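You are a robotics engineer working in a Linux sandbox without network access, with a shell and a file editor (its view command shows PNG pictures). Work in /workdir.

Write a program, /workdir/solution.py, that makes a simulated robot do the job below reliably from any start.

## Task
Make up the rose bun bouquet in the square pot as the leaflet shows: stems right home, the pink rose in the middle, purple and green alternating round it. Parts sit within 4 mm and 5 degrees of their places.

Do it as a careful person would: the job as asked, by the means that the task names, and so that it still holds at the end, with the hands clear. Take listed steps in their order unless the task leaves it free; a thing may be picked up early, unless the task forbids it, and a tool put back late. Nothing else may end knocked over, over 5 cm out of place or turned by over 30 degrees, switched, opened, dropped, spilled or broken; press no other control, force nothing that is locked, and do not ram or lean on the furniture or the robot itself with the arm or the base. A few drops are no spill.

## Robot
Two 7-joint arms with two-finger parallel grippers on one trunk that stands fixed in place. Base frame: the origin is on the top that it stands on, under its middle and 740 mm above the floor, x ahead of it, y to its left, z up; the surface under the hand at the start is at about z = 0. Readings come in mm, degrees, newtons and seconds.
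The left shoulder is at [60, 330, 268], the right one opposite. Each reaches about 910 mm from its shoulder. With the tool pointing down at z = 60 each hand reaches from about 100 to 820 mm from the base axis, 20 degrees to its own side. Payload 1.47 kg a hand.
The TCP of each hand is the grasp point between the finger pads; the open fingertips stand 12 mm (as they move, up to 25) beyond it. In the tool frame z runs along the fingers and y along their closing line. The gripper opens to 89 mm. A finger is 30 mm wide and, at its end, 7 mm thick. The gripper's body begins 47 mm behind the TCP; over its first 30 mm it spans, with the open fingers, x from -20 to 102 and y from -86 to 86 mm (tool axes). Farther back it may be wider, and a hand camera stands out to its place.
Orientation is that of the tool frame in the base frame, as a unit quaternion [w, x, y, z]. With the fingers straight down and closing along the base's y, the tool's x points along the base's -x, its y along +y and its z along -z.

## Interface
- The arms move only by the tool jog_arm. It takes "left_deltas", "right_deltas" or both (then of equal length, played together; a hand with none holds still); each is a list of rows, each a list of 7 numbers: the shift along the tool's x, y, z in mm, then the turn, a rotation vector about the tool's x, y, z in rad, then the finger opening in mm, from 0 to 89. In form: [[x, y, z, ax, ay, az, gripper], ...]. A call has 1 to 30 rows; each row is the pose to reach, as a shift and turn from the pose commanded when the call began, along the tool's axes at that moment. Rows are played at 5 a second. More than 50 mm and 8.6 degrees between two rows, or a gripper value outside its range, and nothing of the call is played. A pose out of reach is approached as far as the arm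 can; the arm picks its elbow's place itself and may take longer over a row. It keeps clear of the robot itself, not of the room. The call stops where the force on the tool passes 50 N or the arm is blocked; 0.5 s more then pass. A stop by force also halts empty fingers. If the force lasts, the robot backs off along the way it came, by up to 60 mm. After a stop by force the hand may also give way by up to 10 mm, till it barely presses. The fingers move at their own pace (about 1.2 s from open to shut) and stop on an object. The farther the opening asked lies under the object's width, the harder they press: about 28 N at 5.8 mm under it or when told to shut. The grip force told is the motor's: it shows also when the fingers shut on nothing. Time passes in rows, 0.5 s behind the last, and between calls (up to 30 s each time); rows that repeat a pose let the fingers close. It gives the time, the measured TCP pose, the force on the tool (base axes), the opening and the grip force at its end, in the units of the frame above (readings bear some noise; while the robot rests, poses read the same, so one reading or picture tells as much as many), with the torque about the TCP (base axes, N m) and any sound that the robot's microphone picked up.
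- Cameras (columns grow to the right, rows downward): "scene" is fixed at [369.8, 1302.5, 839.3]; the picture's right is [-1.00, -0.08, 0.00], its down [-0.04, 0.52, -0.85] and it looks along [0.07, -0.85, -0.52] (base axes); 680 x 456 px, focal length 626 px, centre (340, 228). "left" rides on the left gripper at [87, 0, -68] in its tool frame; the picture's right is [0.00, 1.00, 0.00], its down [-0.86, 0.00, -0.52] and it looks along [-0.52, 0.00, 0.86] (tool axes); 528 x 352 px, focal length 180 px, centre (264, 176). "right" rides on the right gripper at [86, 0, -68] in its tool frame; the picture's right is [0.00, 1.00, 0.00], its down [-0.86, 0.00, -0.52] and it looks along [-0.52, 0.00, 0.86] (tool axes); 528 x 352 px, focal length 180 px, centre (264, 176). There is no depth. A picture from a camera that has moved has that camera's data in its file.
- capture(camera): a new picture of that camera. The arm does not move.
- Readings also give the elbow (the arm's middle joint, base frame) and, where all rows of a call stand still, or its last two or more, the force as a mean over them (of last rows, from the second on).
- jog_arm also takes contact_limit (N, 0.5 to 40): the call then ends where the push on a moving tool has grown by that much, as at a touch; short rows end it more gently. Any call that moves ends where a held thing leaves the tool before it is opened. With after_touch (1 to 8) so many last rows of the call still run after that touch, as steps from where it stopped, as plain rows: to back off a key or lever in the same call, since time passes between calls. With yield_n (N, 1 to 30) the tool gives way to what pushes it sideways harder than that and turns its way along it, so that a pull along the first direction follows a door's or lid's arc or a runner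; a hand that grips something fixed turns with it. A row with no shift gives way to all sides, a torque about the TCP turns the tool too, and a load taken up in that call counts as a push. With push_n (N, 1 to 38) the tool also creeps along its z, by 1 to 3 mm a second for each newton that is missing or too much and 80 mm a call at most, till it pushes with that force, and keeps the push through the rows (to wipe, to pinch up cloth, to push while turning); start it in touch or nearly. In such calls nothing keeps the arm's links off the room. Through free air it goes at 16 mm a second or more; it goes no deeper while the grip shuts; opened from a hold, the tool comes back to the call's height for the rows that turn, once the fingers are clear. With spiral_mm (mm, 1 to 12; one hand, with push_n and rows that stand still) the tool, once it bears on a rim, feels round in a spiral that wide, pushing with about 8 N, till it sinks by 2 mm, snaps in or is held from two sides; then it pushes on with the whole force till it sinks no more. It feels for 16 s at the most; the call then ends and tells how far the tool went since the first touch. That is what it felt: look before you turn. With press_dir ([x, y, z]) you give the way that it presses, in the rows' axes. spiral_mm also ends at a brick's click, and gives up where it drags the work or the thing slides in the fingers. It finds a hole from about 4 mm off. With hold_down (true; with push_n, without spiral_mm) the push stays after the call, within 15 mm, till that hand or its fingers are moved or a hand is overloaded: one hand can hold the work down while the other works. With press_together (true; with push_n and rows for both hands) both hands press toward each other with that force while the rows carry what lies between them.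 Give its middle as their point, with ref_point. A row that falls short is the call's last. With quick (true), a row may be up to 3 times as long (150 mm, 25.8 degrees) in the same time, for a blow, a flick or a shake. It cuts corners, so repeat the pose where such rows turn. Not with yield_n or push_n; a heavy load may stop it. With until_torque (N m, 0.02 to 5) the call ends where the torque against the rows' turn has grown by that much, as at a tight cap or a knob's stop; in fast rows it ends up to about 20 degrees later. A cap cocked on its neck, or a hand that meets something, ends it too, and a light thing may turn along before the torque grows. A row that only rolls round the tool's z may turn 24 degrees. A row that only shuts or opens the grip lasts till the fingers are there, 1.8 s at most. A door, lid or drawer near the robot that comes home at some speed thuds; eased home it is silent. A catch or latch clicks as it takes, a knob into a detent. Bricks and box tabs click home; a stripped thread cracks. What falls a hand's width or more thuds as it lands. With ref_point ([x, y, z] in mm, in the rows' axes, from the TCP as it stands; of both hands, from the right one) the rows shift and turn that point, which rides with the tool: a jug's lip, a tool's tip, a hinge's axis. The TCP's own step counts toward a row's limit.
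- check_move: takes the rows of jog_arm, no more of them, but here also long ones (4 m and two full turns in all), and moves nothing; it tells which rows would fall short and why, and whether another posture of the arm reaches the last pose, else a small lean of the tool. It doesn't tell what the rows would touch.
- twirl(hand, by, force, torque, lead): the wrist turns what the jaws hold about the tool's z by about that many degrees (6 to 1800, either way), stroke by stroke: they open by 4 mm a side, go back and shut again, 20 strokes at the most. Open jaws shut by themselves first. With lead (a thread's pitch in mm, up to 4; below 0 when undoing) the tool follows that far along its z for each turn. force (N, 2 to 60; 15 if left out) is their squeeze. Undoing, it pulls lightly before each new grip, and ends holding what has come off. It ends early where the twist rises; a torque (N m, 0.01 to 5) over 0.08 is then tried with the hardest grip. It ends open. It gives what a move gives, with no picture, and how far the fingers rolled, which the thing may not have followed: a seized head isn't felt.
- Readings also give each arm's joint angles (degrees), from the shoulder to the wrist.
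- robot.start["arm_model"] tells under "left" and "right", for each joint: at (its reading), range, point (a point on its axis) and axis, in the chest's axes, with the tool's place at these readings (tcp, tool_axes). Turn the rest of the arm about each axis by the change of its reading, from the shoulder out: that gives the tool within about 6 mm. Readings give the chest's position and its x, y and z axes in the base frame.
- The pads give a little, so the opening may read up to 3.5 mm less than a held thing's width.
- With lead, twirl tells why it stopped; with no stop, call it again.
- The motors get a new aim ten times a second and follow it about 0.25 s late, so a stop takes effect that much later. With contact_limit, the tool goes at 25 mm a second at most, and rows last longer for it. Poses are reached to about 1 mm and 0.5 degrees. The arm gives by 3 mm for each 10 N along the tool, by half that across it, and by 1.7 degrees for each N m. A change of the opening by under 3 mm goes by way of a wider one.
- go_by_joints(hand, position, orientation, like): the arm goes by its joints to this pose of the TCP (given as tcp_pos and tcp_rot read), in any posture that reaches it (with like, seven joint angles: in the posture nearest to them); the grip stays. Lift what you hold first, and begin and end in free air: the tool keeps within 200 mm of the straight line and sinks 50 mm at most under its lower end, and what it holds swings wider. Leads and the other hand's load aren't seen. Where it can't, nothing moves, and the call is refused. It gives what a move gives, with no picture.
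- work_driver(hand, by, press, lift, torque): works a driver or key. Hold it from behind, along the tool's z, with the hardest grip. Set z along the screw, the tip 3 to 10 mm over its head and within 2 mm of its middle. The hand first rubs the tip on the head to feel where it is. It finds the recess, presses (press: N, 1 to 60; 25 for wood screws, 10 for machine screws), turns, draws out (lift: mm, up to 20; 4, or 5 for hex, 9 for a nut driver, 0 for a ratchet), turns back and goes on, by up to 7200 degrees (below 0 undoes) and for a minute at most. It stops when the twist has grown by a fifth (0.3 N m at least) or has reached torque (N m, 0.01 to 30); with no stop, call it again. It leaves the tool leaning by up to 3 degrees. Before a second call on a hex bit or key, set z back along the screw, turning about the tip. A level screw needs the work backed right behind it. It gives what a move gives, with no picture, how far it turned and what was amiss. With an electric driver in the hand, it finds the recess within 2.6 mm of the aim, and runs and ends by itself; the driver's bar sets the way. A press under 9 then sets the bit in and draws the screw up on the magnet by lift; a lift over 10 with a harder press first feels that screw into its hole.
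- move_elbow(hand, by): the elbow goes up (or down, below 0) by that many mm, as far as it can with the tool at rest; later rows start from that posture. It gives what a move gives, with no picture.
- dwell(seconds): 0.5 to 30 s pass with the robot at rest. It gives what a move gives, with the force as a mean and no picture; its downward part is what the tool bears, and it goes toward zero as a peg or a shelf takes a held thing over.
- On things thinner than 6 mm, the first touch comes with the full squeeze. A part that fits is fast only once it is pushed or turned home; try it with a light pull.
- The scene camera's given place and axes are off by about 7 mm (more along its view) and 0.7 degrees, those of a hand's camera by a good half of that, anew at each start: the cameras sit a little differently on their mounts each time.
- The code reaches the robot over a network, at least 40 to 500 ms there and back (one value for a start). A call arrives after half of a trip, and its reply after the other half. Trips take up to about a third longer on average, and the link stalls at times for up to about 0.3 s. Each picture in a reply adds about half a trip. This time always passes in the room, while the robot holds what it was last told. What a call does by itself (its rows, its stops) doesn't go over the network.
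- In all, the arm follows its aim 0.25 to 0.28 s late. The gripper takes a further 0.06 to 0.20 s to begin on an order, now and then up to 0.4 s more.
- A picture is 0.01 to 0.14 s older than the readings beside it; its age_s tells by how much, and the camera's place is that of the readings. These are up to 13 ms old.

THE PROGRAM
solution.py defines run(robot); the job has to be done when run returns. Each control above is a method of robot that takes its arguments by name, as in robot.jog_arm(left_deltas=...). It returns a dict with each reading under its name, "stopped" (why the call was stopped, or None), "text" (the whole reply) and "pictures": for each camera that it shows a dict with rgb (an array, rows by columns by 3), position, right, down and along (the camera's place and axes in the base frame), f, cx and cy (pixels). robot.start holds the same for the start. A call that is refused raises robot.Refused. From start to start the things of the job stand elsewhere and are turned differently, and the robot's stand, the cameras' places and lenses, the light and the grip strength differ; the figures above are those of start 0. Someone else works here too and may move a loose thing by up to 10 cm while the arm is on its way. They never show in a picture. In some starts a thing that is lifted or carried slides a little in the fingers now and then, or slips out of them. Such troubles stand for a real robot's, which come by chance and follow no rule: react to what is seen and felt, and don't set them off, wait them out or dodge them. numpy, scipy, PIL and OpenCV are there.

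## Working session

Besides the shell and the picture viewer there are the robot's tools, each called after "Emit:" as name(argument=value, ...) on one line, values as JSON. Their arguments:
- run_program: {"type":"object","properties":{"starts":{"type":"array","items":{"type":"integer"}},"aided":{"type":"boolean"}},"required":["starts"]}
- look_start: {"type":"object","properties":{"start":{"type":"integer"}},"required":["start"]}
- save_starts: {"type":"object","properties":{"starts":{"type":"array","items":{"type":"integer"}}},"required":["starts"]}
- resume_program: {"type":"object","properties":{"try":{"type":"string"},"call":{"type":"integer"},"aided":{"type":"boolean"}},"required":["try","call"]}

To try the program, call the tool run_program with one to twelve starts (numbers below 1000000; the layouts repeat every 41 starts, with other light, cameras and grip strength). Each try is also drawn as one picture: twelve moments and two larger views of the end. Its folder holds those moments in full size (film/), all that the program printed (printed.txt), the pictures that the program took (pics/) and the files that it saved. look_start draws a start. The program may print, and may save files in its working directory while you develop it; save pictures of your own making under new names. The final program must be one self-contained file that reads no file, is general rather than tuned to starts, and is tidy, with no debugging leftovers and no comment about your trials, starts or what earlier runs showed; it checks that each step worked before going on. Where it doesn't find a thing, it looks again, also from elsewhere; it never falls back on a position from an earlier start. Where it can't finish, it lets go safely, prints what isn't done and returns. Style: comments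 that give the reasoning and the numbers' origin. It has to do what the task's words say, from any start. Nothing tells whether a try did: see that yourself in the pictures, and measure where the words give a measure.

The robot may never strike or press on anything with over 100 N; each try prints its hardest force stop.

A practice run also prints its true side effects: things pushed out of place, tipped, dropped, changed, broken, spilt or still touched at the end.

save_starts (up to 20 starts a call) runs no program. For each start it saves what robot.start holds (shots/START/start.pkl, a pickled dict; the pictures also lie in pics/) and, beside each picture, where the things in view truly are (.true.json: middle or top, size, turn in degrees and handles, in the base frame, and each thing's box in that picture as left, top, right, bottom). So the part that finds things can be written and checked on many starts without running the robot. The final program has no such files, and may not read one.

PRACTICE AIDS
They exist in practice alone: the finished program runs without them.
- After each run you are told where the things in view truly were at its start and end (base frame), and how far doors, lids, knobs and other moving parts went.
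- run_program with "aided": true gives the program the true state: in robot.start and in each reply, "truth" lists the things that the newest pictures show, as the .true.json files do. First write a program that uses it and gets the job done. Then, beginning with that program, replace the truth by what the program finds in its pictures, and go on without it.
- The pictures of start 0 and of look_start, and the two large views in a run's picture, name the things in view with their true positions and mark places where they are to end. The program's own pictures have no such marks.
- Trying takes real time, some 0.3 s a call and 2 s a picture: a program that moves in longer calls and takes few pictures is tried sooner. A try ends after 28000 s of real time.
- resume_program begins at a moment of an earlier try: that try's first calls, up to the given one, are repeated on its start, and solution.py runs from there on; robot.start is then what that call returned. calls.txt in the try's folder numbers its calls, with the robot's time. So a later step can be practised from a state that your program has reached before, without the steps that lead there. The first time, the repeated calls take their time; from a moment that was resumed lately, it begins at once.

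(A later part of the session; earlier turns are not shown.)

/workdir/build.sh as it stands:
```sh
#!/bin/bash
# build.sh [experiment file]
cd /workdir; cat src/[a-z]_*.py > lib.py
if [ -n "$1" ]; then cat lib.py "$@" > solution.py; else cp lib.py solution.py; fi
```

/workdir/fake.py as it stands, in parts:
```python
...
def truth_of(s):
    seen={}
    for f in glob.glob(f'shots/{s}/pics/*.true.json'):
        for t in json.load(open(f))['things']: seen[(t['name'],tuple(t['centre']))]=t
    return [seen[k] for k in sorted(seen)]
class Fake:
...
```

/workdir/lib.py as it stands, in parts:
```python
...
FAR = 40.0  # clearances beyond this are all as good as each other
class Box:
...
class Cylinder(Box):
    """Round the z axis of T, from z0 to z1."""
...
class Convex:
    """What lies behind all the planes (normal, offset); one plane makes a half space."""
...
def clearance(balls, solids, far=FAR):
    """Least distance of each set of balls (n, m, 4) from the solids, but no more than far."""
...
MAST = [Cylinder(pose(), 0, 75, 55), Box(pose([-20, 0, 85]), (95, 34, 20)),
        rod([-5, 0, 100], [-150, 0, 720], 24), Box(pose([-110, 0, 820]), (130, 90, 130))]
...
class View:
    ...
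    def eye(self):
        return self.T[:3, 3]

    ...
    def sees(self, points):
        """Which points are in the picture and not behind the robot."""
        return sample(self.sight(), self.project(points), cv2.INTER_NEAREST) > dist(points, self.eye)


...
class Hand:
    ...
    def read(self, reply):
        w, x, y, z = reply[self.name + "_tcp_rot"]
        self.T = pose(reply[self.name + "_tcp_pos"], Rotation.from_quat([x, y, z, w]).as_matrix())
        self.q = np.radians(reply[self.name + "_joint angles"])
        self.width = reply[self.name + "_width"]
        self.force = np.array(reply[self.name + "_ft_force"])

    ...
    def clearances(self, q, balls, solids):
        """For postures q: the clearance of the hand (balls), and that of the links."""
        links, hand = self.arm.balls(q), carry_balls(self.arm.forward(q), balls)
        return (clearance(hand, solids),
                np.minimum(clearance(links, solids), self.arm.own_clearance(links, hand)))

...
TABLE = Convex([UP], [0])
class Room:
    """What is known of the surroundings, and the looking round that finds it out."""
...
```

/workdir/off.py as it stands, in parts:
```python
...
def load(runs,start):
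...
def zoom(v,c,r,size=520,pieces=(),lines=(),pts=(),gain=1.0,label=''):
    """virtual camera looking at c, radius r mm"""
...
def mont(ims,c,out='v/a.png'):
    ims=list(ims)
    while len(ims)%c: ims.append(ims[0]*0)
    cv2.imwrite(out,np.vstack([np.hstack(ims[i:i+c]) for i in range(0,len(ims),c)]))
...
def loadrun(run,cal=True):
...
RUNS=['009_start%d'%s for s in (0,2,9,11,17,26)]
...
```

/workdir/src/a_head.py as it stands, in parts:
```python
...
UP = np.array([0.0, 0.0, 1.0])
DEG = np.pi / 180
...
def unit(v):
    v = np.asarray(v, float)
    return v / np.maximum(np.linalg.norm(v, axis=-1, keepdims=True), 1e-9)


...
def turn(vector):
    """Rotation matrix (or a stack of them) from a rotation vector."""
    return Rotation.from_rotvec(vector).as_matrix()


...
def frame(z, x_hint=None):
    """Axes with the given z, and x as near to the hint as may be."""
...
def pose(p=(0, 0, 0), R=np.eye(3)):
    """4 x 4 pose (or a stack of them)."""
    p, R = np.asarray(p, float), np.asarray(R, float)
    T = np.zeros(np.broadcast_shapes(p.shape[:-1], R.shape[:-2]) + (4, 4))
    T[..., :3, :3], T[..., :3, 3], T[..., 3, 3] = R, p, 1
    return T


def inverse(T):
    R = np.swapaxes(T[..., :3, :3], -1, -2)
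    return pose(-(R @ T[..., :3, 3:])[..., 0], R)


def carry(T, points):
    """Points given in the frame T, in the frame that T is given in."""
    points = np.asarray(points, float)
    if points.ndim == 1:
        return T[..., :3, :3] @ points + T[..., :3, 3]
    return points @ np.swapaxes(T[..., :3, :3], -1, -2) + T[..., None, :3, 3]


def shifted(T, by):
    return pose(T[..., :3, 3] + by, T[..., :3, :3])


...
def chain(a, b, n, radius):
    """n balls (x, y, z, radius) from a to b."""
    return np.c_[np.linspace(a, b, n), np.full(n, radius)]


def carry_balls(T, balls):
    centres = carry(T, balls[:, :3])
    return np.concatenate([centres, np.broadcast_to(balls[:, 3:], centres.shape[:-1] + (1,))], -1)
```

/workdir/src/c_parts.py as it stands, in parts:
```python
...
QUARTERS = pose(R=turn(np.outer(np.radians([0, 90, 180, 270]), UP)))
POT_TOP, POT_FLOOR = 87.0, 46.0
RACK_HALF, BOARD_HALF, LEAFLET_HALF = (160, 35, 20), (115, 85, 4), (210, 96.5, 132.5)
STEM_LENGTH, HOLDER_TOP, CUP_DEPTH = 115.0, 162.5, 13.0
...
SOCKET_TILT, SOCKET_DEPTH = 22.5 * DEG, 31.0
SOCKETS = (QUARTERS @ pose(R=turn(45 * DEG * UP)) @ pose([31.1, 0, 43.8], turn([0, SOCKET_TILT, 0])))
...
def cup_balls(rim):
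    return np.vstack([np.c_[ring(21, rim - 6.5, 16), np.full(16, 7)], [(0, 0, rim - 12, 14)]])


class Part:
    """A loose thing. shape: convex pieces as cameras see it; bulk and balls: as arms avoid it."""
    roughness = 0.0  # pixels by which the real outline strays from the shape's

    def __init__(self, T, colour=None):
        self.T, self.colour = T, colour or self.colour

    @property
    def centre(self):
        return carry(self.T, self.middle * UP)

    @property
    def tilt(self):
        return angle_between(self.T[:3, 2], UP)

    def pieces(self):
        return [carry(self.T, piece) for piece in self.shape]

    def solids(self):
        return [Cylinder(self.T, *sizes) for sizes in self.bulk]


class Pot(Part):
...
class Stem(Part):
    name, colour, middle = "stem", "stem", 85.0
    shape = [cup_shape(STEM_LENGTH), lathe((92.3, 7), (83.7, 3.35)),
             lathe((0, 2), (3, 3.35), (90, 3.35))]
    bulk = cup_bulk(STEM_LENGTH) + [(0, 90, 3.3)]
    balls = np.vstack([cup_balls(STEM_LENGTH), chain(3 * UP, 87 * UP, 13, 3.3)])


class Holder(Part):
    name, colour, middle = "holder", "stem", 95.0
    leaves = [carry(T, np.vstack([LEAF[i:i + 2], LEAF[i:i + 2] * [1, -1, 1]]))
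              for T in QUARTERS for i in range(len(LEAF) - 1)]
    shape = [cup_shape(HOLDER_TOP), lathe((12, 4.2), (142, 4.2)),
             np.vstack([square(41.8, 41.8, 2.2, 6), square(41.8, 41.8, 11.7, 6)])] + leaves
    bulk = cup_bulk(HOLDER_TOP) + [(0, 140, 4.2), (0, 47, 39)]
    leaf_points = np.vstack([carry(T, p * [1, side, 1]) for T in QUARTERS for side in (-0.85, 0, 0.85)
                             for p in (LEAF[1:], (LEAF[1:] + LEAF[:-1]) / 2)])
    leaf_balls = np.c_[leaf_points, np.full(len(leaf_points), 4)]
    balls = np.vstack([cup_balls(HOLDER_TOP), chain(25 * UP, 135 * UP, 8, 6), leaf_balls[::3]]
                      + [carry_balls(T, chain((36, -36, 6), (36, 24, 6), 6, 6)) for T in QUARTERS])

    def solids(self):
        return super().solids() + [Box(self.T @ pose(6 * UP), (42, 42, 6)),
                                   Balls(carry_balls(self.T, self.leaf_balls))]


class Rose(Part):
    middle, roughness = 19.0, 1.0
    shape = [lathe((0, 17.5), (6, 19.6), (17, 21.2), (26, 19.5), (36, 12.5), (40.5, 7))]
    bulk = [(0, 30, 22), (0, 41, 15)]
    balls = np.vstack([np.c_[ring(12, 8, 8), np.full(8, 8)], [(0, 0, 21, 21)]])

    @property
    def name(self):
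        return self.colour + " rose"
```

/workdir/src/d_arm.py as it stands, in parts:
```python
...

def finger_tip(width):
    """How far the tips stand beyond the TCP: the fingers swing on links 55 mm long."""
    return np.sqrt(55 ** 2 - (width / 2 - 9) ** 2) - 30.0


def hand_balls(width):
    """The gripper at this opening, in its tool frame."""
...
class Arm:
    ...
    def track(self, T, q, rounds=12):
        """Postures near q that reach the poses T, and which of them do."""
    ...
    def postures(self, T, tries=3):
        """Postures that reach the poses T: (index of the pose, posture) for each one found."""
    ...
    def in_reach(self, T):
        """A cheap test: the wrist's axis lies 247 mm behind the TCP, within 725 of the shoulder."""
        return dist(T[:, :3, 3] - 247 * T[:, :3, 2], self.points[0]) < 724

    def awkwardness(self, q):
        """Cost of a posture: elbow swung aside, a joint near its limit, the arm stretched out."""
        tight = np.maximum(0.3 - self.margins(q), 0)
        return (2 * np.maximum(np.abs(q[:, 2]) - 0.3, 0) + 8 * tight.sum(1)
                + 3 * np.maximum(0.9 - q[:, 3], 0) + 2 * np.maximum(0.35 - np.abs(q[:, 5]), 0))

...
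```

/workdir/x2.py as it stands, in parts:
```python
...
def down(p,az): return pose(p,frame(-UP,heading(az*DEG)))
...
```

```bash
cd /workdir; cat off.py fake.py devbase.py t1.py x3.py dump.py; cat x2.py; python3 lay.py | head -70
```

```text
from lib import *
import pickle,time,os
np.set_printoptions(suppress=True,precision=2,linewidth=170)
def load(runs,start):
    S=pickle.load(open(f'shots/{start}/start.pkl','rb'))
    cams={h:Camera(S['pictures'][h],S.get(h+'_tcp_pos')) for h in ('left','right','scene')}
    out=[]
    for r in runs:
        L=pickle.load(open(f'runs/{r}/log.pkl','rb'))
        for e in L:
            v=View(e['pic'],cams[e['h']],e['rd'][e['h']+'_width'] if e['h']!='scene' else None); v.tag=e['tag']; v.h=e['h']; v.e=e; out.append(v)
    return cams,out
def zoom(v,c,r,size=520,pieces=(),lines=(),pts=(),gain=1.0,label=''):
    """virtual camera looking at c, radius r mm"""
    a=unit(c-v.eye); d=dist(c,v.eye)
    up=UP if abs(a[2])<.95 else -v.T[:3,1]
    dn=unit(-up+a*(a@up)); rt=np.cross(dn,a); f=size/2*d/r
    g=(np.dstack(np.meshgrid(np.arange(size),np.arange(size)))-size/2)/f
    P=v.eye+d*(a+g[...,:1]*rt+g[...,1:]*dn)
    im=cv2.remap(v.rgb,v.project(P).astype(np.float32),None,cv2.INTER_CUBIC)
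    im=(255*np.clip(im/255.*gain,0,1)**.75).astype(np.uint8)[...,::-1].copy()
    def pr(p):
        p=np.atleast_2d(p)-v.eye; return (np.c_[p@rt,p@dn]/(p@a)[:,None]*f+size/2)
    for p in pieces:
        h=cv2.convexHull((pr(p)*16).astype(np.int32)); cv2.polylines(im,[h],True,(0,255,255),1,cv2.LINE_AA,4)
    for p in lines: cv2.polylines(im,[(pr(p)*16).astype(np.int32)],True,(255,0,255),1,cv2.LINE_AA,4)
    for p in pts:
        for u in pr(p): cv2.circle(im,tuple((u*16).astype(int)),24,(0,0,255),-1,cv2.LINE_AA,4)
    cv2.putText(im,str(label),(3,18),0,.6,(0,255,255),2)
    return im
def mont(ims,c,out='v/a.png'):
    ims=list(ims)
    while len(ims)%c: ims.append(ims[0]*0)
    cv2.imwrite(out,np.vstack([np.hstack(ims[i:i+c]) for i in range(0,len(ims),c)]))
def ray(v,c,r,size,u):
    a=unit(c-v.eye); d=dist(c,v.eye)
    up=UP if abs(a[2])<.95 else -v.T[:3,1]
    dn=unit(-up+a*(a@up)); rt=np.cross(dn,a); f=size/2*d/r
    g=(np.array(u)%size-size/2)/f
    return v.eye,unit(a+g[0]*rt+g[1]*dn)
def load26():
    cams,V=load(['005_start26','006_start26'],26)
    for h,m in pickle.load(open('mount26.pkl','rb')).items(): cams[h].mount=m
    return cams,V
def sdist(v,pieces,uv):
    best=np.full(len(uv),99.)
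    for p in pieces:
        if v.local(p)[:,2].min()<15: continue
        q=v.project(p); q=q[cv2.convexHull(q.astype(np.float32),returnPoints=False)[:,0]]
        s=np.roll(q,-1,0)-q; n=unit(np.c_[s[:,1],-s[:,0]])
        best=np.minimum(best,(uv@n.T-(q*n).sum(1)).max(1))
    return best
def shapefit(shape,x0,views,colour,reaches=(4,3,2,2,2),free=None,hiders=lambda x:()):
    x=dict(x0); keys=free or list(x0)
    for reach in reaches:
        E=[]
        for v in views:
            pl,uv,n=outline(v,shape(x),hiders(x),spacing=1.5)
            if len(uv):
                g,c=find_edges(v,colour,uv,n,reach); E.append((v,(uv+g[:,None]*n)[c]))
        def f(y):
            P=shape({**x,**dict(zip(keys,y))})
            return np.concatenate([sdist(v,P,uv) for v,uv in E]+[(y-np.array([x0[k] for k in keys]))*.03])
        s=least_squares(f,np.array([x[k] for k in keys],float),loss='cauchy',f_scale=reach/6,diff_step=None,max_nfev=15,x_scale=1.0)
        x.update(zip(keys,s.x))
    print({k:round(float(x[k]),2) for k in keys},'n',len(s.fun),'mad',np.median(np.abs(s.fun)).round(2))
    return x,E
def loadrun(run,cal=True):
    s=int(run.split('start')[1]); S=pickle.load(open(f'shots/{s%41}/start.pkl','rb')) if os.path.exists(f'shots/{s}') else None
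    L=pickle.load(open(f'runs/{run}/log.pkl','rb'))
    cams={h:Camera(S['pictures'][h],S.get(h+'_tcp_pos')) for h in HANDS}
    V=[]
    for e in L:
        v=View(e['pic'],cams[e['h']],e['rd'][e['h']+'_width'],e.get('body',())); v.e=e; V.append(v)
    f=f'runs/{run}/mount.pkl'
    if cal:
        if not os.path.exists(f): calibrate(V); pickle.dump({h:cams[h].mount for h in HANDS},open(f,'wb'))
        for h,m in pickle.load(open(f,'rb')).items(): cams[h].mount=m
    return V
def truths(V):
    seen={}
    for v in V:
        for t in v.e['truth'] or []: seen[(t['name'],tuple(t['centre']))]=t
    return list(seen.values())
RUNS=['009_start%d'%s for s in (0,2,9,11,17,26)]
feet=np.array([[60,330,0],[60,-330,0.]])
from off import *
import json,glob
exec(open('devbase.py').read())
def truth_of(s):
    seen={}
    for f in glob.glob(f'shots/{s}/pics/*.true.json'):
        for t in json.load(open(f))['things']: seen[(t['name'],tuple(t['centre']))]=t
    return [seen[k] for k in sorted(seen)]
class Fake:
    class Refused(Exception): pass
    def __init__(s,n):
        s.start=pickle.load(open(f'shots/{n}/start.pkl','rb')); s.start['truth']=truth_of(n)
        s.arm={h:Arm(s.start,h) for h in HANDS}; s.q={h:np.radians(s.start[h+'_joint angles']) for h in HANDS}; s.w={h:89. for h in HANDS}
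    def reply(s):
        r=dict(stopped=None,text='')
        for h in HANDS:
            T=s.arm[h].forward(s.q[h])[0]; x,y,z,w=Rotation.from_matrix(T[:3,:3]).as_quat()
            r.update({h+'_tcp_pos':T[:3,3],h+'_tcp_rot':[w,x,y,z],h+'_joint angles':np.degrees(s.q[h]),h+'_width':s.w[h],h+'_ft_force':[0,0,0],h+'_finger_force':0})
        return r
    def go_by_joints(s,hand,position,orientation,like): s.q[hand]=np.radians(like); return s.reply()
    def capture(s,camera): return dict(pictures=s.start['pictures'],text='')
    def jog_arm(s,**kw):
        for h in HANDS:
            if h+'_deltas' in kw:
                T0=s.arm[h].forward(s.q[h])[0]
                for r in kw[h+'_deltas']:
                    q,ok=s.arm[h].track((T0@pose(r[:3],turn(r[3:6])))[None],s.q[h][None]); s.q[h]=q[0]; s.w[h]=r[6]
        return s.reply()

import pickle,time
np.set_printoptions(suppress=True,precision=2,linewidth=170)
class Logged:
    def __init__(s,r,verbose=True): s.r=r; s.start=r.start; s.Refused=r.Refused; s.log=[]; s.tag=''; s.last=r.start; s.truth=r.start.get('truth'); s.verbose=verbose
    def __getattr__(s,k):
        f=getattr(s.r,k)
        def g(**kw):
            r=f(**kw)
            if r.get('truth'): s.truth=r['truth']
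            if k=='capture': s.log.append(dict(tag=s.tag,h=kw['camera'],pic=r['pictures'][kw['camera']],rd={a:b for a,b in s.last.items() if a not in('pictures','truth','arm_model')},truth=r.get('truth')))
            elif k!='check_move':
                s.last=r
                h=kw.get('hand') or ('left' if 'left_deltas' in kw else 'right')
                extra=[l for l in r['text'].split('\n') if not l.startswith(('time','left_','right_','chest','left joints','right joints'))]
                if s.verbose and (k!='go_by_joints' or extra): print('  ',k,h,r[h+'_tcp_pos'],'F',r[h+'_ft_force'],'w',r[h+'_width'],r[h+'_finger_force'],{a:b for a,b in kw.items() if 'delt' not in a and a not in('position','orientation','like')} or '',extra or '')
            return r
        return g
    def save(s): pickle.dump(s.log,open('log.pkl','wb'))
class TruthRoom:
    def __init__(s,truth):
        s.S=[Convex([UP],[0])]+MAST
        for t in truth:
            T=pose(t['centre'],turn(UP*t['yaw']*DEG)); h=np.array(t['size'])/2
            if t['name']=='leaflet':
                n=T[:3,1]*np.sign(T[:3,1]@T[:3,3]); s.S.append(Convex([-n],[-(n@T[:3,3]+120)]))
            if 'cupped' in t['name'] and t['tilt']>10: s.S.append(Cylinder(T,-20,40,62))
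            elif 'holder' in t['name']: s.S+= [Cylinder(T,-82,45,80),Cylinder(T,0,82,28)]
            else: s.S.append(Box(T,h))
    def solids(s): return s.S
def look_from(eye,target,down):
    a=unit(np.array(target,float)-eye); d=unit(np.array(down,float)-a*np.dot(a,down))
    return pose(eye,np.column_stack([np.cross(d,a),d,a]))@inverse(CAMERA)
def goto(h,Ts,need=12):
    Ts=np.array(Ts).reshape(-1,4,4)
    i,q=h.arm.postures(Ts,6)
    if len(q):
        a,b=h.clearances(q,h.balls(load=h.load),h.room.solids()+h.other.body())
        c=h.arm.awkwardness(q)+np.abs(q-h.q).sum(1)*.2+1e3*((a<need)|(b<3))+i*.1
        for k in np.argsort(c)[:3]:
            if c[k]<1e3:
                try: h.go(q[k]); return True
                except Trouble as e: print(e)
    print('cannot go',Ts[0,:3,3]); return False
def setup(robot,room=None):
    R=Logged(robot); room=room or TruthRoom(robot.start['truth'])
    L,Rt=[Hand(R,n,room) for n in HANDS]; L.other=Rt;Rt.other=L
    return R,L,Rt
def shot(h,eye,tg,downs,tag):
    h.robot.tag=tag
    if goto(h,[look_from(np.array(eye,float),tg,d) for d in np.array(downs).reshape(-1,3)]): return h.look()
from off import *
for r in RUNS:
    V=loadrun(r); tr=truths(V); room=Room.__new__(Room); room.corners,w=find_table(V,feet); print(r,[(np.round(x.normals[0,:2],1),round(x.offsets[0])) for x in w])
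    for n,look,sym in (('gift',POT_LOOK,90),('board',BOARD_LOOK,180),('rack',RACK_LOOK,180),('leaflet',LEAFLET_LOOK,360)):
        t0=time.time(); T,sc=find_rectangle(V,look,sym,room.corners,room.on_table)
        t=[x for x in tr if n in x['name']][0]
        print('  ',n,((T[:3,3]-t['centre'])@T[:3,:3])[:2],round((np.degrees(np.arctan2(T[1,0],T[0,0]))-t['yaw']+sym/2)%sym-sym/2,1),round(float(sc),2),round(time.time()-t0,1))
def run(robot):
    R=Logged(robot,False); room=Room(R)
    V=room.first_look(); print([(w.normals,w.offsets) for w in room.walls])
    room.look_round(V,10)
    print(list(calibrate(V).values()),[sum(v.camera is h.camera for v in V) for h in room.hands])
    for h in room.hands: print(h.camera.mount[:3,3],300*turn_of(h.camera.mount[:3,:3]))
    pickle.dump({h.name:h.camera.mount for h in room.hands},open('mount.pkl','wb'))
    for e,v in zip(R.log,V): e['body']=v.body
    R.save()
import pickle,sys,cv2,numpy as np
# dump.py log tag cols scale out
L=pickle.load(open(sys.argv[1],'rb'))
ims=[]
for i,l in enumerate(L):
    if l['tag'] in sys.argv[2].split(',') or str(i) in sys.argv[2].split(','):
        im=cv2.resize(l["pic"]["rgb"][...,::-1],(int(528*float(sys.argv[4])),int(352*float(sys.argv[4]))),interpolation=cv2.INTER_CUBIC); cv2.putText(im,str(i),(3,20),0,.7,(0,255,255),2); ims.append(im)
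c=int(sys.argv[3])
while len(ims)%c: ims.append(ims[0]*0)
cv2.imwrite(sys.argv[5],np.vstack([np.hstack(ims[i:i+c]) for i in range(0,len(ims),c)]))
def tr(R,name,near=None):
    c=[t for t in R.truth if name in t['name']]
    if near is not None: c.sort(key=lambda t:dist(t['centre'],near))
    return c[0]
def show(R,*names):
    R.capture(camera='scene')
    for t in R.truth:
        if any(n in t['name'] for n in names): print('     T',t['name'],t['centre'],t['yaw'],t['tilt'])
def down(p,az): return pose(p,frame(-UP,heading(az*DEG)))
def run(robot):
    R,L,G=setup(robot)
    goto(G,pose([300,-480,400],frame(-UP,heading(2.5))))
    L.camera.mount=pose([-2.03,-1.26,-1.88],turn(np.array([-1.25,-0.47,-1.41])/300))
    H=pose([277.8,320.8,0],turn(UP*162.8*DEG)); P=pose([263.6,85.2,0],turn(UP*-50.8*DEG))
    g=down(H[:3,3]+UP*(HOLDER_TOP+4.6),162.8-90)
    goto(L,shifted(g,UP*90)); R.tag='pre'; L.look()
    L.reach(g); L.grip(54); L.grip(51); L.grip(48);L.grip(44); L.grip(0)
    L.reach(shifted(g,UP*120)); R.dwell(seconds=1); R.tag='held'; v=L.look()
    rel=inverse(g)@H
    T,share,n=fit([v],HOLDER_SHAPE,'stem',L.T@rel,(3,3,3,.1,.1,.1)); print('inhand',share,n,(inverse(rel)@inverse(L.T)@T))
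    goal=P@pose(UP*POT_FLOOR,turn(UP*180*DEG))
    t=goal@inverse(rel)
    L.reach(shifted(t,UP*80)); L.look()
    L.reach(shifted(t,UP*50)); L.look()
    print(L.line(shifted(t,UP*-8),step=4,contact_limit=5)); print('z',L.T[2,3]-t[2,3])
    L.look(); L.grip(75); L.line(shifted(L.T,UP*90)); L.look(); show(R,'holder','pot')
    H=goal
    # stem
    L.room.S=[Convex([UP],[0])]+MAST+[Cylinder(P,0,205,30),Cylinder(P,0,135,80)]
    g=down(np.array([450.4,180,122.8+4.6]),150)
    goto(L,shifted(g,UP*100)); R.tag='prestem'; v=L.look()
    S,share,n=fit([v],STEM_SHAPE[:1],'stem',pose([452,179,8]),(2,2,.3,.02,.02,.001)); print(share,n,carry(S,UP*115))
    g=down(carry(S,UP*115)+4.6*UP,150)
    L.reach(g); L.grip(0); L.reach(shifted(g,UP*130)); R.dwell(seconds=1); R.tag='heldstem'; v=L.look()
    rel=pose(UP*119.6,np.diag([1,-1,-1.]))
    T,share,n=fit([v],STEM_SHAPE,'stem',L.T@rel,(3,3,3,.1,.1,.001),(10,6,4,2,2)); rel=inverse(L.T)@T; print('inhand',share,n,rel)
    L.load=carry_balls(rel,chain((0,0,0),(0,0,110),12,4))
    sock=max([H@s for s in SOCKETS],key=lambda s:s[1,3]); ax=sock[:3,2]; print(sock)
    ts=[sock@pose(R=turn(UP*a*DEG))@inverse(rel) for a in (0,180,90,270)]
    ts.sort(key=lambda t:-t[:3,0]@sock[:3,0])
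    t=ts[0]
    goto(L,shifted(t,ax*90),need=3); R.tag='presock'; L.look()
    L.reach(shifted(t,ax*15)); L.look()
    L.reach(shifted(t,ax*3)); L.look()
    for d in (4,8,14,20,26,30,34,38,42):
        s=L.line(shifted(t,-ax*d),step=2,contact_limit=6); R.dwell(seconds=.5)
        print(d,s,carry(inverse(sock),carry(L.T,rel[:3,3])),np.array(R.last['left_ft_force'])@sock[:3,:3])
        if s: break
    L.look(); show(R,'cupped')
    for f in (8,15):
        s=L.jog([L.T]*6,push_n=f); print(f,s,carry(inverse(sock),carry(L.T,rel[:3,3])),L.force@sock[:3,:3])
    L.look(); L.grip(66); L.line(shifted(L.T,ax*70)); L.look(); show(R,'cupped','holder','pot')
    R.save()
--- 0
   bun board      [240, -54, 4] -129 0  [230.0, 170.0, 8.0]
   cupped stem    [558, 29, 15] 42 78  [55.0, 52.0, 115.0]
   cupped stem    [655, 148, 15] -13 78  [55.0, 52.0, 115.0]
   cupped stem    [774, 354, 15] 153 78  [55.0, 52.0, 115.0]
   cupped stem    [792, 177, 15] 39 78  [55.0, 52.0, 115.0]
   green steamed  [117, -48, 25] 58 17  [49.0, 49.0, 41.0]
   green steamed  [229, -142, 29] 81 0  [49.0, 49.0, 41.0]
   leaflet        [437, -232, 133] -127 0  [420.0, 193.0, 265.0]
   pink steamed r [240, -54, 29] -129 0  [49.0, 49.0, 41.0]
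   purple steamed [208, 25, 29] 84 0  [49.0, 49.0, 41.0]
   purple steamed [335, -37, 29] -37 0  [49.0, 49.0, 41.0]
   square gift po [346, 177, 44] 163 0  [100.0, 100.0, 87.0]
   stem holder    [498, 368, 82] -129 0  [156.0, 156.0, 163.0]
   stem rack      [624, 249, 20] -145 0  [320.0, 70.0, 40.0]
--- 1
   bun board      [319, -57, 4] -126 0  [230.0, 170.0, 8.0]
   cupped stem    [559, 139, 66] -135 2  [55.0, 52.0, 115.0]
   cupped stem    [618, 197, 66] -135 1  [55.0, 52.0, 115.0]
   cupped stem    [702, 39, 15] 94 78  [55.0, 52.0, 115.0]
   cupped stem    [833, 271, 15] 45 78  [55.0, 52.0, 115.0]
   green steamed  [238, -90, 29] -56 0  [49.0, 49.0, 41.0]
   green steamed  [314, -145, 29] 84 0  [49.0, 49.0, 41.0]
   leaflet        [482, -260, 133] -137 0  [420.0, 193.0, 265.0]
   pink steamed r [319, -57, 29] -126 0  [49.0, 49.0, 41.0]
   purple steamed [179, 178, 21] -85 0  [49.0, 49.0, 41.0]
   purple steamed [433, -9, 29] -42 0  [49.0, 49.0, 41.0]
   square gift po [414, 241, 44] -35 0  [100.0, 100.0, 87.0]
   stem holder    [555, 373, 82] 29 0  [156.0, 156.0, 163.0]
   stem rack      [649, 228, 20] -135 0  [320.0, 70.0, 40.0]
--- 2
   bun board      [576, -399, 4] -56 0  
   cupped stem    [92, 144, 58] 179 180  
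   cupped stem    [372, 113, 15] -77 78  
   cupped stem    [461, -165, 15] 154 78  
   cupped stem    [494, 28, 15] 63 78  
   green steamed  [542, -516, 26] -100 24  
   green steamed  [657, -434, 29] 154 0  
   pink steamed r [576, -399, 29] -56 0  
   purple steamed [449, -382, 26] 87 22  
   purple steamed [573, -310, 29] 84 0  
   square gift po [364, -281, 44] 107 0  
   stem holder    [152, -127, 82] 156 0  
   stem rack      [253, 25, 20] -39 0  
--- 3
   bun board      [397, 110, 4] -85 0  
   cupped stem    [432, 318, 66] -91 2  
   cupped stem    [435, 400, 66] -91 1  
   cupped stem    [600, 607, 15] 110 78  
   cupped stem    [610, 390, 15] 54 78  
   green steamed  [90, 0, 21] 108 0  
   green steamed  [450, 40, 29] 125 0  
   leaflet        [641, -5, 133] -98 0  
   pink steamed r [397, 110, 29] -85 0  
   purple steamed [330, 186, 29] -18 0  
   purple steamed [445, 199, 29] -78 0  
   square gift po [213, 239, 44] -127 0  
   stem holder    [213, 477, 82] 10 0  
   stem rack      [437, 444, 20] -91 0  
--- 4
   bun board      [338, -74, 4] -128 0  
   cupped stem    [489, 95, 66] -134 2  
   cupped stem    [660, 135, 15] 125 78  
   cupped stem    [662, 66, 15] 30 78  
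   cupped stem    [844, 197, 15] 39 78  
   green steamed  [195, -132, 25] -122 15  
   green steamed  [329, -162, 29] 82 0  
   leaflet        [425, -313, 133] -132 0  
   pink steamed r [338, -74, 29] -128 0  
   purple steamed [175, -5, 21] 89 0  Traceback (most recent call last):
  File "/workdir/lay.py", line 12, in <module>
    t=seen[k]; print('  ',t['name'][:14].ljust(14),[int(x) for x in t['centre']],int(t['yaw']),t['tilt'], {a:b for a,b in t.items() if a not in('name','centre','yaw','tilt','box','size','foot_top_z')} or '', t['size'] if s<2 else '')
               ~~~~~^^^^^^^^^^^^^^^^^^^^^^^^^^^^^^^^^^^^^^^^^^^^^^^^^^^^^^^^^^^^^^^^^^^^^^^^^^^^^^^^^^^^^^^^^^^^^^^^^^^^^^^^^^^^^^^^^^^^^^^^^^^^^^^^^^^^^^^^^^^^^^^^^^^^^^^^^^^^^^^^^^^^^^^^^^^^^^^^^^^^^^^^^^^^^^^^^^^^^^^^^^^^^^^^^^^^^
BrokenPipeError: [Errno 32] Broken pipe
```

View /workdir/start0/pics/000_scene.png

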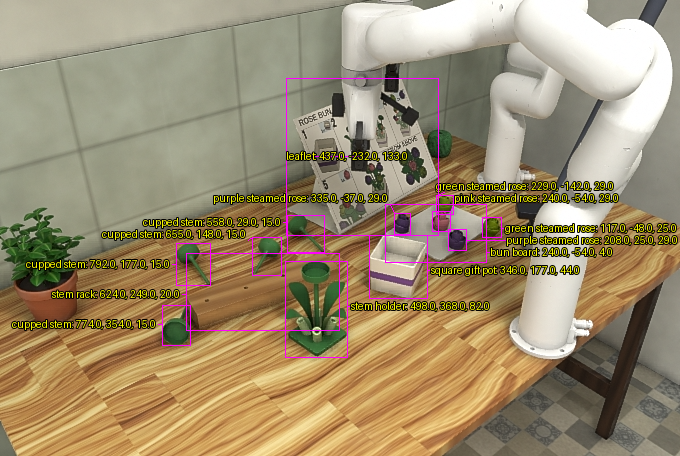

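```bash
cd /workdir; python3 - <<'E'
import re
s=open('src/c_parts.py').read()
s=s.replace('''class Part:
    """A loose thing. shape: convex pieces as cameras see it; bulk and balls: as arms avoid it."""
    roughness = 0.0  # pixels by which the real outline strays from the shape's
''','''def spins(step):
    return pose(R=turn(np.outer(np.radians(np.arange(0, 360, step)), UP)))


def finger_tip(width):
    """How far the tips stand beyond the TCP: the fingers swing on links 55 mm long."""
    return np.sqrt(55 ** 2 - (width / 2 - 9) ** 2) - 30.0


Grasp = namedtuple("Grasp", "T width cost")


def grasp(lean, height, past, width, cost=0.0, spin=0.0):
    """A way to hold a part: the tool's pose in the part's frame.

    The tool leans from the part's axis by so many degrees (above 0: with its camera toward the
    part's lower end), aims at the axis at that height, and its fingertips reach so far past it.
    """
    R = turn(spin * DEG * UP) @ turn([0, lean * DEG, 0]) @ np.diag([1.0, -1, -1])
    return Grasp(pose(height * UP + (past - finger_tip(width)) * R[:, 2], R), width, cost)


class Part:
    """A loose thing. shape: convex pieces as cameras see it; bulk and balls: as arms avoid it.

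    symmetry: the turns that leave it the same; entry: how long its straight way into place is.
    """
    roughness = 0.0  # pixels by which the real outline strays from the shape's
    symmetry = spins(15)
''')
s=s.replace('''    balls = np.vstack([cup_balls(STEM_LENGTH), chain(3 * UP, 87 * UP, 13, 3.3)])
''','''    balls = np.vstack([cup_balls(STEM_LENGTH), chain(3 * UP, 87 * UP, 13, 3.3)])
    entry = 110.0
    # Across the cup where possible; by the rod when the cup is hemmed in or lies face down.
    grasps = ([grasp(lean, 108.5, 11, 54, abs(lean - 30) / 40) for lean in (0, 15, 25, 35, 45, 60, 78)]
              + [grasp(lean, 108.5, 11, 54, 1.5) for lean in (-15, -30, -60, -78)]
              + [grasp(lean, 58, 7, 6.5, 4) for lean in (65, 80, 100, -80, -100)]
              + [grasp(lean, 50, 6, 6.5, 4) for lean in (-120, -135, -150)])
''')
s=s.replace('''                      + [carry_balls(T, chain((36, -36, 6), (36, 24, 6), 6, 6)) for T in QUARTERS])
''','''                      + [carry_balls(T, chain((36, -36, 6), (36, 24, 6), 6, 6)) for T in QUARTERS])
    symmetry, entry = QUARTERS, 75.0
    # The cup has twelve flats, one toward each leaf.
    grasps = [grasp(lean, HOLDER_TOP - 6.5, 11, 54.6, abs(lean) / 20, spin)
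              for lean in (0, 20, -20, 40) for spin in (0, 30, 60)]
''')
s=s.replace('''[(0, 0, 21, 21)]])
''','''[(0, 0, 21, 21)]])
    entry = 70.0
    # The fingertips stay over the rim of the cup that the rose goes into.
    grasps = [grasp(lean, 20, 5 - 15 * np.sin(abs(lean) * DEG), 42, abs(lean) / 5) for lean in (0, 12, -12)]
''')
open('src/c_parts.py','w').write(s)
s=open('src/d_arm.py').read()
s=s.replace('''def finger_tip(width):
    """How far the tips stand beyond the TCP: the fingers swing on links 55 mm long."""
    return np.sqrt(55 ** 2 - (width / 2 - 9) ** 2) - 30.0


''','')
open('src/d_arm.py','w').write(s)
E
cat > src/i_plan.py <<'E'

# ------------------------------------------------------------------ planning a transfer

APPROACH, LIFT, RETREAT = 70.0, 90.0, 60.0

# A straight way in and out again: the tool's pose at contact, the fingers' opening when they are
# off the part, and the posture in which the way in begins.
Stroke = namedtuple("Stroke", "cost hand grasp T opening q")
NO_STROKE = Stroke(np.inf, *[None] * 5)


def best_stroke(hand, grasp, T, opening, legs, solids):
    """The best of the tool poses T, each with its straight legs (shift, balls, balls at the far end)."""
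    gap = np.where(hand.arm.in_reach(T), FAR, 0)
    for shift, balls, end_balls in legs:
        for share in (0, 0.12, 0.3, 0.5, 0.75, 1):
            live = gap > 2
            at = carry_balls(shifted(T, share * shift)[live], end_balls if share == 1 else balls)
            # The far end is where free moves begin, and those are less exact.
            gap[live] = np.minimum(gap[live], clearance(at, solids) - 5 * share ** 2)
    index, q = hand.arm.postures(T[gap > 2])
    if not len(q):
        return NO_STROKE
    index = np.flatnonzero(gap > 2)[index]
    ends, worst = [], 0
    for shift, balls, _ in legs:
        at = q
        for share in (0, 0.5, 1):
            at, reached = hand.arm.track(shifted(T, share * shift)[index], at)
            link_gap = hand.clearances(at, balls, solids)[1]
            cost = hand.arm.awkwardness(at) + 30 / np.maximum(link_gap, 1)
            worst = np.maximum(worst, np.where(reached & (link_gap > 8), cost, np.inf))
        ends.append(at)
    # Gaps beyond 8 mm are well over what the pictures and the arm can be off by.
    cost = worst + 12 / np.minimum(gap[index], 8) + 0.03 * np.abs(ends[0] - hand.q).sum(1)
    k = cost.argmin()
    return Stroke(cost[k], hand, grasp, T[index[k]], opening, ends[0][k])


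def plan_pick(hand, part, grasp, solids):
    """Come in along the fingers, shut them, and lift straight up."""
    T = part.T @ part.symmetry @ grasp.T
    held = hand.balls(grasp.width)
    loaded = np.vstack([held, carry_balls(inverse(grasp.T), part.balls)])
    for play, cost in ((18, 0), (9, 1.5)):
        wide = hand.balls(grasp.width + play)
        stroke = best_stroke(hand, grasp, T, grasp.width + play,
                             [(-APPROACH * T[:, :3, 2], wide, wide), (LIFT * UP, held, loaded)], solids)
        if stroke.cost < np.inf:
            return stroke._replace(cost=stroke.cost + cost + grasp.cost)
    return NO_STROKE


def plan_put(hand, part, grasp, goal, way_in, solids):
    """Bring the part to the goal from way_in beside it, open a little, and draw back along the fingers."""
    T = goal @ part.symmetry @ grasp.T
    held, wide = hand.balls(grasp.width), hand.balls(grasp.width + 9)
    loaded = np.vstack([held, carry_balls(inverse(grasp.T), part.balls)])
    return best_stroke(hand, grasp, T, grasp.width + 9,
                       [(way_in, held, loaded), (-RETREAT * T[:, :3, 2], wide, wide)], solids)
E
./build.sh; python3 - <<'E'
import json,glob,collections
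seen=collections.defaultdict(list)
for s in range(30):
    d={}
    for f in glob.glob(f'/workdir/shots/{s}/pics/*.true.json'):
        J=json.load(open(f))
        for t in J['things']: d[(t['name'],tuple(t['centre']))]=t
    for t in d.values(): seen[t['name']].append((s,t))
for n,l in seen.items(): print(n,len(l),l[0])
print([ (s,t['centre'],t['yaw'],t['tilt']) for s,t in seen['cupped stem'] if 5<t['tilt']<76 or t['tilt']>80])
print(J.keys())
E
```

```text
square gift pot 30 (0, {'name': 'square gift pot', 'centre': [346.0, 177.0, 44.0], 'size': [100.0, 100.0, 87.0], 'yaw': 163.0, 'tilt': 0, 'foot_top_z': [0.0, 87.0], 'box': [223, 12, 311, 115]})
stem holder 30 (0, {'name': 'stem holder', 'centre': [498.0, 368.0, 82.0], 'size': [156.0, 156.0, 163.0], 'yaw': -129.0, 'tilt': 0, 'foot_top_z': [0.0, 163.0], 'box': [324, 123, 416, 205]})
pink steamed rose 30 (0, {'name': 'pink steamed rose', 'centre': [240.0, -54.0, 29.0], 'size': [49.0, 49.0, 41.0], 'yaw': -129.0, 'tilt': 0, 'foot_top_z': [8.0, 49.0], 'box': [95, 0, 115, 2]})
cupped stem 120 (0, {'name': 'cupped stem', 'centre': [774.0, 354.0, 15.0], 'size': [55.0, 52.0, 115.0], 'yaw': 153.0, 'tilt': 78, 'foot_top_z': [-30.0, 60.0]})
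purple steamed rose 60 (0, {'name': 'purple steamed rose', 'centre': [208.0, 25.0, 29.0], 'size': [49.0, 49.0, 41.0], 'yaw': 84.0, 'tilt': 0, 'foot_top_z': [8.0, 49.0]})
green steamed rose 60 (0, {'name': 'green steamed rose', 'centre': [117.0, -48.0, 25.0], 'size': [49.0, 49.0, 41.0], 'yaw': 58.0, 'tilt': 17, 'foot_top_z': [-3.0, 53.0]})
leaflet 29 (0, {'name': 'leaflet', 'centre': [437.0, -232.0, 133.0], 'size': [420.0, 193.0, 265.0], 'yaw': -127.0, 'tilt': 0, 'foot_top_z': [0.0, 265.0], 'box': [0, 36, 180, 309]})
stem rack 21 (0, {'name': 'stem rack', 'centre': [624.0, 249.0, 20.0], 'size': [320.0, 70.0, 40.0], 'yaw': -145.0, 'tilt': 0, 'foot_top_z': [0.0, 40.0], 'box': [241, 138, 330, 245]})
bun board 30 (0, {'name': 'bun board', 'centre': [240.0, -54.0, 4.0], 'size': [230.0, 170.0, 8.0], 'yaw': -129.0, 'tilt': 0, 'foot_top_z': [0.0, 8.0], 'box': [35, 0, 201, 89]})
ball of twine 3 (7, {'name': 'ball of twine', 'centre': [568.0, -250.0, 35.0], 'size': [73.0, 73.0, 70.0], 'yaw': -90.0, 'tilt': 0, 'foot_top_z': [0.0, 70.0]})
[(2, [92.0, 144.0, 58.0], 179.0, 180), (7, [391.0, 556.0, 35.0], 30.0, 55), (11, [105.0, 201.0, 35.0], -3.0, 55), (12, [700.0, 131.0, 35.0], 44.0, 55), (14, [644.0, 159.0, 35.0], 45.0, 54), (15, [756.0, 351.0, 35.0], -35.0, 55), (16, [716.0, 225.0, 35.0], 176.0, 55), (25, [756.0, 261.0, 35.0], -14.0, 55), (29, [765.0, 267.0, 35.0], 43.0, 54)]
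dict_keys(['time_s', 'things'])
```

```bash
cd /workdir; cat > t1.py <<'E'
from fake import *
ims=[]
for r in RUNS[:1]+RUNS[3:5]:
    s=int(r.split('start')[1]); V=loadrun(r); t=[x for x in truth_of(s) if x['name']=='leaflet'][0]
    T=pose(np.array(t['centre'])*[1,1,0],turn(UP*t['yaw']*DEG))
    W=carry(T,np.array([(x,y,z) for x in(-210,210) for y,z in((-96.5,0),(96.5,0),(96.5,265))]))
    c=W.mean(0); vs=sorted(V,key=lambda v:-v.sees(W).sum()-.5*abs(unit(v.eye-c)@T[:3,0]))[:3]
    for v in vs: ims.append(zoom(v,c,300,400,lines=[W[:3],W[3:],W[[0,3]],W[[2,5]],W[[1,4]]]))
mont(ims,3)
E
python3 t1.py
```

```text
(no output)
```

View /workdir/v/a.png

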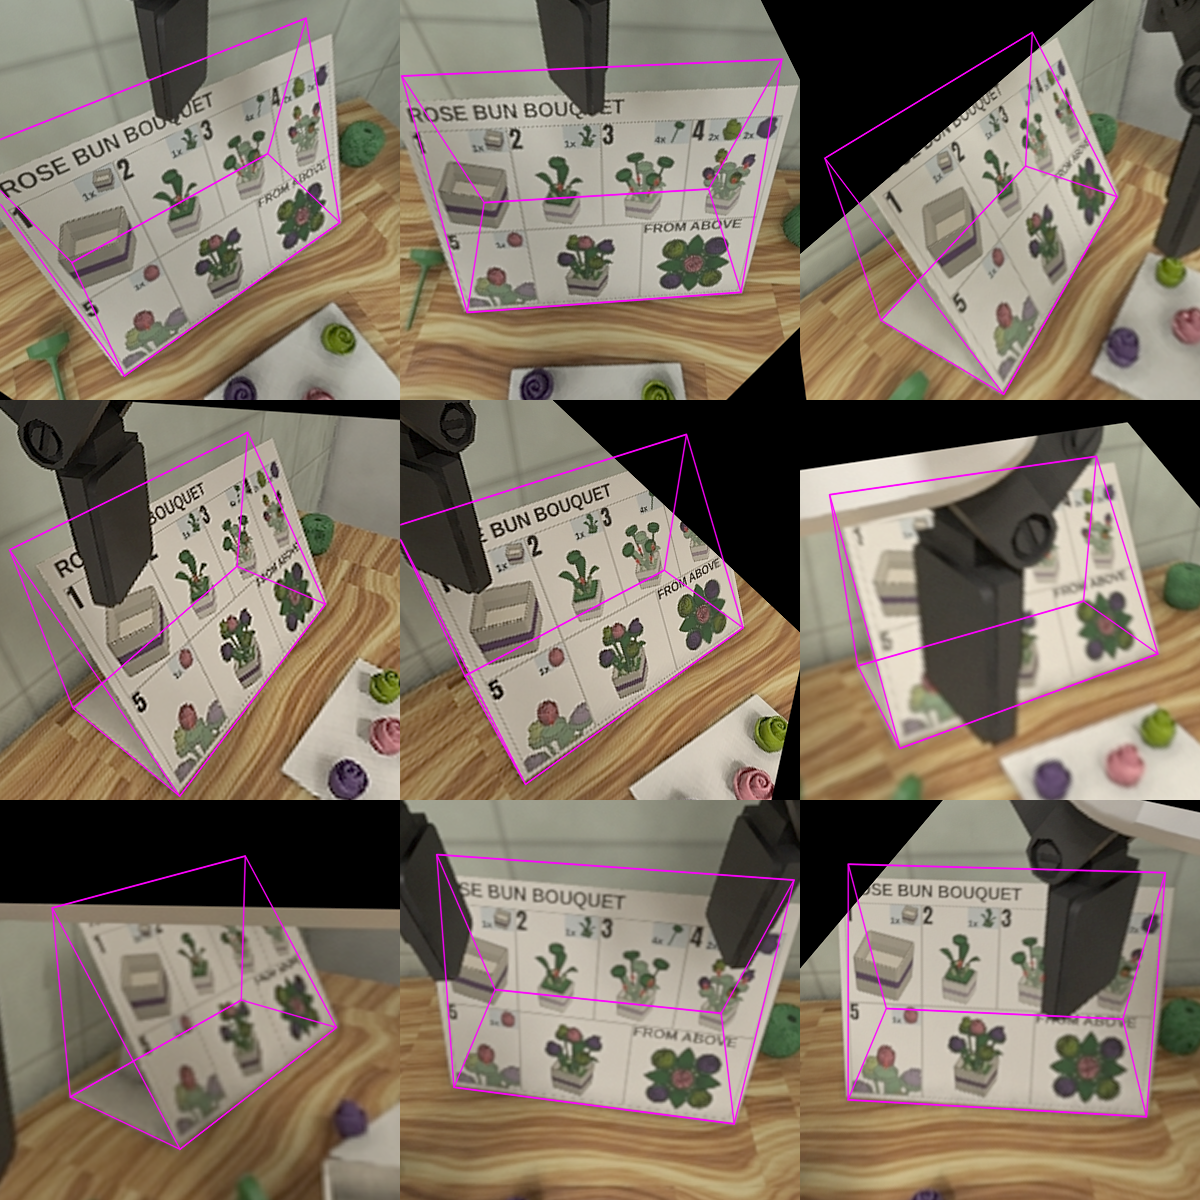

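```bash
cd /workdir; cat >> src/c_parts.py <<'E'
def leaflet_solid(T, margin):
    """An A3 card that leans back by 27 degrees on its foot; it faces the frame's -y."""
    half_x, half_y, top = np.multiply(LEAFLET_HALF, (1, 1, 2))
    face = np.array([0, -np.cos(27 * DEG), np.sin(27 * DEG)])
    normals = np.array([face, (1, 0, 0), (-1, 0, 0), (0, 1, 0), (0, -1, 0), UP]) @ T[:3, :3].T
    offsets = np.array([-half_y * face[1], half_x + 12, half_x + 12, half_y, half_y, top]) + margin
    box = Box(T @ pose(UP * top / 2), np.add(LEAFLET_HALF, margin + 12))
    return Convex(normals, offsets + normals @ T[:3, 3], np.array([box.low, box.high]))


E
cat >> devbase.py <<'E'
def truth_parts(truth):
    parts=[];fix=[];walls=[]
    for t in truth:
        n=t['name']; c=np.array(t['centre'],float); R=turn(UP*t['yaw']*DEG)@turn([t['tilt']*DEG,0,0])
        if 'cupped' in n: parts.append(Stem(pose(c,R)@pose(-57.5*UP)))
        elif 'holder' in n: parts.append(Holder(pose(c,R)@pose(-81.7*UP)))
        elif 'pot' in n and 'gift' in n: parts.append(Pot(pose(c*[1,1,0],R)))
        elif 'rose' in n: parts.append(Rose(pose(c,R if t['tilt']<1 else np.eye(3))@pose(-20.8*UP),n.split()[0]))
        elif n=='leaflet':
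            T=pose(c*[1,1,0],R); fix.append(leaflet_solid(T,8)); m=R[:,1]; walls.append(Convex([-m],[-(m@c+105)]))
        else: fix.append(Box(pose(c,R),np.array(t['size'])/2))
    return parts,fix,walls
E
./build.sh
cat > t2.py <<'E'
from fake import *
import sys
for s in map(int,sys.argv[1:]):
    t0=time.time(); F=Fake(s); room=Room(F); parts,fix,room.walls=truth_parts(F.start['truth'])
    pot=[p for p in parts if p.name=='pot'][0]
    def solids(h,but): return [TABLE]+MAST+room.walls+fix+[x for p in parts if p is not but for x in p.solids()]+h.other.arm.column+[Cylinder(pose(h.other.arm.foot),205,450,110)]
    def best(part,goals):
        b=(np.inf,)
        for h in room.hands:
            S=solids(h,part)
            for gi,g in enumerate(part.grasps):
                if g.cost+3>b[0]: continue
                pk=plan_pick(h,part,g,S)
                if pk.cost==np.inf: continue
                b=min(b,(1e6,h.name[0],gi,0),key=lambda x:x[0])
                for k,goal in goals:
                    pt=plan_put(h,part,g,goal,part.entry*goal[:3,2],[x for x in S])
                    b=min(b,(pk.cost+pt.cost,h.name[0],gi,k),key=lambda x:x[0])
        return b
    out=[]
    H=[p for p in parts if p.name=='holder'][0]; goal=pot.T@pose(UP*POT_FLOOR)
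    b=best(H,[(0,goal)]); out.append(('H',b)); H.T=goal
    stems=[p for p in parts if p.name=='stem']; seats=H.T@SOCKETS@pose(-SOCKET_DEPTH*UP)
    free=[0,1,2,3]
    for p in stems:
        b=best(p,[(k,seats[k]) for k in free]); out.append(('S',b)); k=b[3] if b[0]<1e5 else free[0]; free.remove(k); p.T=seats[k]
    cups=seats@pose(UP*(STEM_LENGTH-CUP_DEPTH))
    for c,ks in (('green',[0,2]),('purple',[1,3])):
        for p in [p for p in parts if p.colour==c]:
            b=best(p,[(k,cups[k]) for k in ks]); out.append((c[0],b)); k=b[3] if b[0]<1e5 else ks[0]; ks.remove(k); p.T=cups[k]
    p=[p for p in parts if p.colour=='pink'][0]; out.append(('k',best(p,[(0,H.T@pose(UP*(HOLDER_TOP-CUP_DEPTH)))])))
    print(s,' '.join(f"{n}:{'NOPICK' if b[0]==np.inf else 'NOPUT' if b[0]>1e5 else '%.0f%s%d'%b[:3]}" for n,b in out),round(time.time()-t0),flush=True)
E
(python3 t2.py $(seq 0 14) > /tmp/a.txt & python3 t2.py $(seq 15 29) > /tmp/b.txt; wait); cat /tmp/a.txt /tmp/b.txt
```

```text
0 H:5l1 S:NOPUT S:6l6 S:7l6 S:NOPICK g:11l2 g:11l1 p:11l2 p:11l1 k:11l2 8
1 H:5l2 S:5l2 S:5r2 S:NOPUT S:NOPUT g:11r2 g:11l1 p:11r2 p:11l1 k:11l2 15
2 H:5r2 S:NOPUT S:5r4 S:5r3 S:5r4 g:11r1 g:12r1 p:11r1 p:11r2 k:11r1 9
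3 H:5l2 S:5l2 S:5l2 S:8l6 S:NOPUT g:NOPICK g:12l1 p:11r1 p:13l1 k:11r2 14
4 H:5l0 S:5l2 S:6l6 S:6l6 S:NOPICK g:11l2 g:11l1 p:11l2 p:11l1 k:11l2 13
5 H:5l2 S:8l4 S:6r5 S:5r2 S:8r6 g:11l1 g:11r1 p:11l2 p:12l2 k:11l1 15
6 H:5l0 S:6l5 S:5l3 S:NOPUT S:NOPICK g:11r2 g:11l1 p:11r1 p:11l1 k:11l2 9
7 H:5l1 S:NOPUT S:5l2 S:6l5 S:7l6 g:11r1 g:12l1 p:11r2 p:11l1 k:11r2 10
8 H:5l2 S:NOPUT S:6l6 S:5l2 S:NOPUT g:11r2 g:11l1 p:12r2 p:11l1 k:11l2 9
9 H:5r2 S:NOPICK S:5r3 S:5r2 S:NOPUT g:11l2 g:13l1 p:11l2 p:12l1 k:12l2 13
10 H:5l0 S:6l6 S:5l2 S:7l6 S:5l3 g:11r1 g:11r2 p:11l1 p:11r2 k:11l2 12
11 H:5l2 S:6r1 S:7r6 S:5l2 S:7r10 g:11l1 g:12r1 p:11l2 p:11l1 k:11l1 14
12 H:5l2 S:7l6 S:5l2 S:6l5 S:5l3 g:11l2 g:11l1 p:11l1 p:11l1 k:11l2 12
13 H:5l0 S:NOPUT S:7l6 S:5l2 S:NOPICK g:11r2 g:11l1 p:11l1 p:11l2 k:11l2 9
14 H:5l2 S:5r2 S:5r4 S:5l2 S:NOPUT g:11l2 g:11l1 p:11r2 p:11l1 k:11l2 18
15 H:5l1 S:6l5 S:6l6 S:5l2 S:5l4 g:11l2 g:11l1 p:11l1 p:11l1 k:11l2 12
16 H:5l0 S:6l6 S:5l2 S:5l4 S:NOPICK g:11r2 g:11l2 p:11r2 p:12l1 k:11r1 11
17 H:5l0 S:NOPUT S:5l3 S:5l4 S:9l6 g:11r1 g:NOPUT p:12r1 p:11l2 k:12l2 9
18 H:5r2 S:6l3 S:5r2 S:7l6 S:5r1 g:11l1 g:12l2 p:11l2 p:11l1 k:11l1 15
19 H:5l2 S:NOPICK S:7l5 S:NOPUT S:9l6 g:11r2 g:11l1 p:12r2 p:11r1 k:11l1 8
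20 H:5l2 S:9l6 S:NOPUT S:6r4 S:NOPUT g:12r1 g:11l1 p:11l2 p:11l1 k:11l2 10
21 H:5l2 S:NOPICK S:5l3 S:6l5 S:NOPICK g:11r2 g:12l1 p:11r2 p:12l1 k:11r1 11
22 H:5l1 S:6l6 S:5l2 S:NOPUT S:NOPUT g:12r1 g:12l2 p:11r2 p:12l1 k:11r2 12
23 H:5l0 S:6l6 S:7l6 S:5l2 S:NOPICK g:11l2 g:11l1 p:11l1 p:11r2 k:11l2 12
24 H:5l1 S:12l6 S:5l2 S:5l2 S:5l1 g:11r2 g:11l2 p:11r2 p:11l1 k:11l2 16
25 H:5l1 S:NOPUT S:5l3 S:NOPUT S:5l3 g:11r2 g:11l1 p:11r2 p:12l2 k:11r1 10
26 H:5l0 S:5l2 S:5l2 S:5l3 S:5l1 g:11l1 g:11l2 p:11l2 p:11l2 k:11l2 20
27 H:5l0 S:6l6 S:5l3 S:NOPUT S:NOPUT g:11r2 g:11l1 p:11r2 p:11l1 k:11l2 8
28 H:5l0 S:5l2 S:5l2 S:5l2 S:10l5 g:11l1 g:11l2 p:11l2 p:11l1 k:11l2 21
29 H:5l1 S:5l2 S:5l2 S:6l5 S:NOPICK g:11r2 g:11l1 p:11r2 p:11l1 k:11l2 17
```

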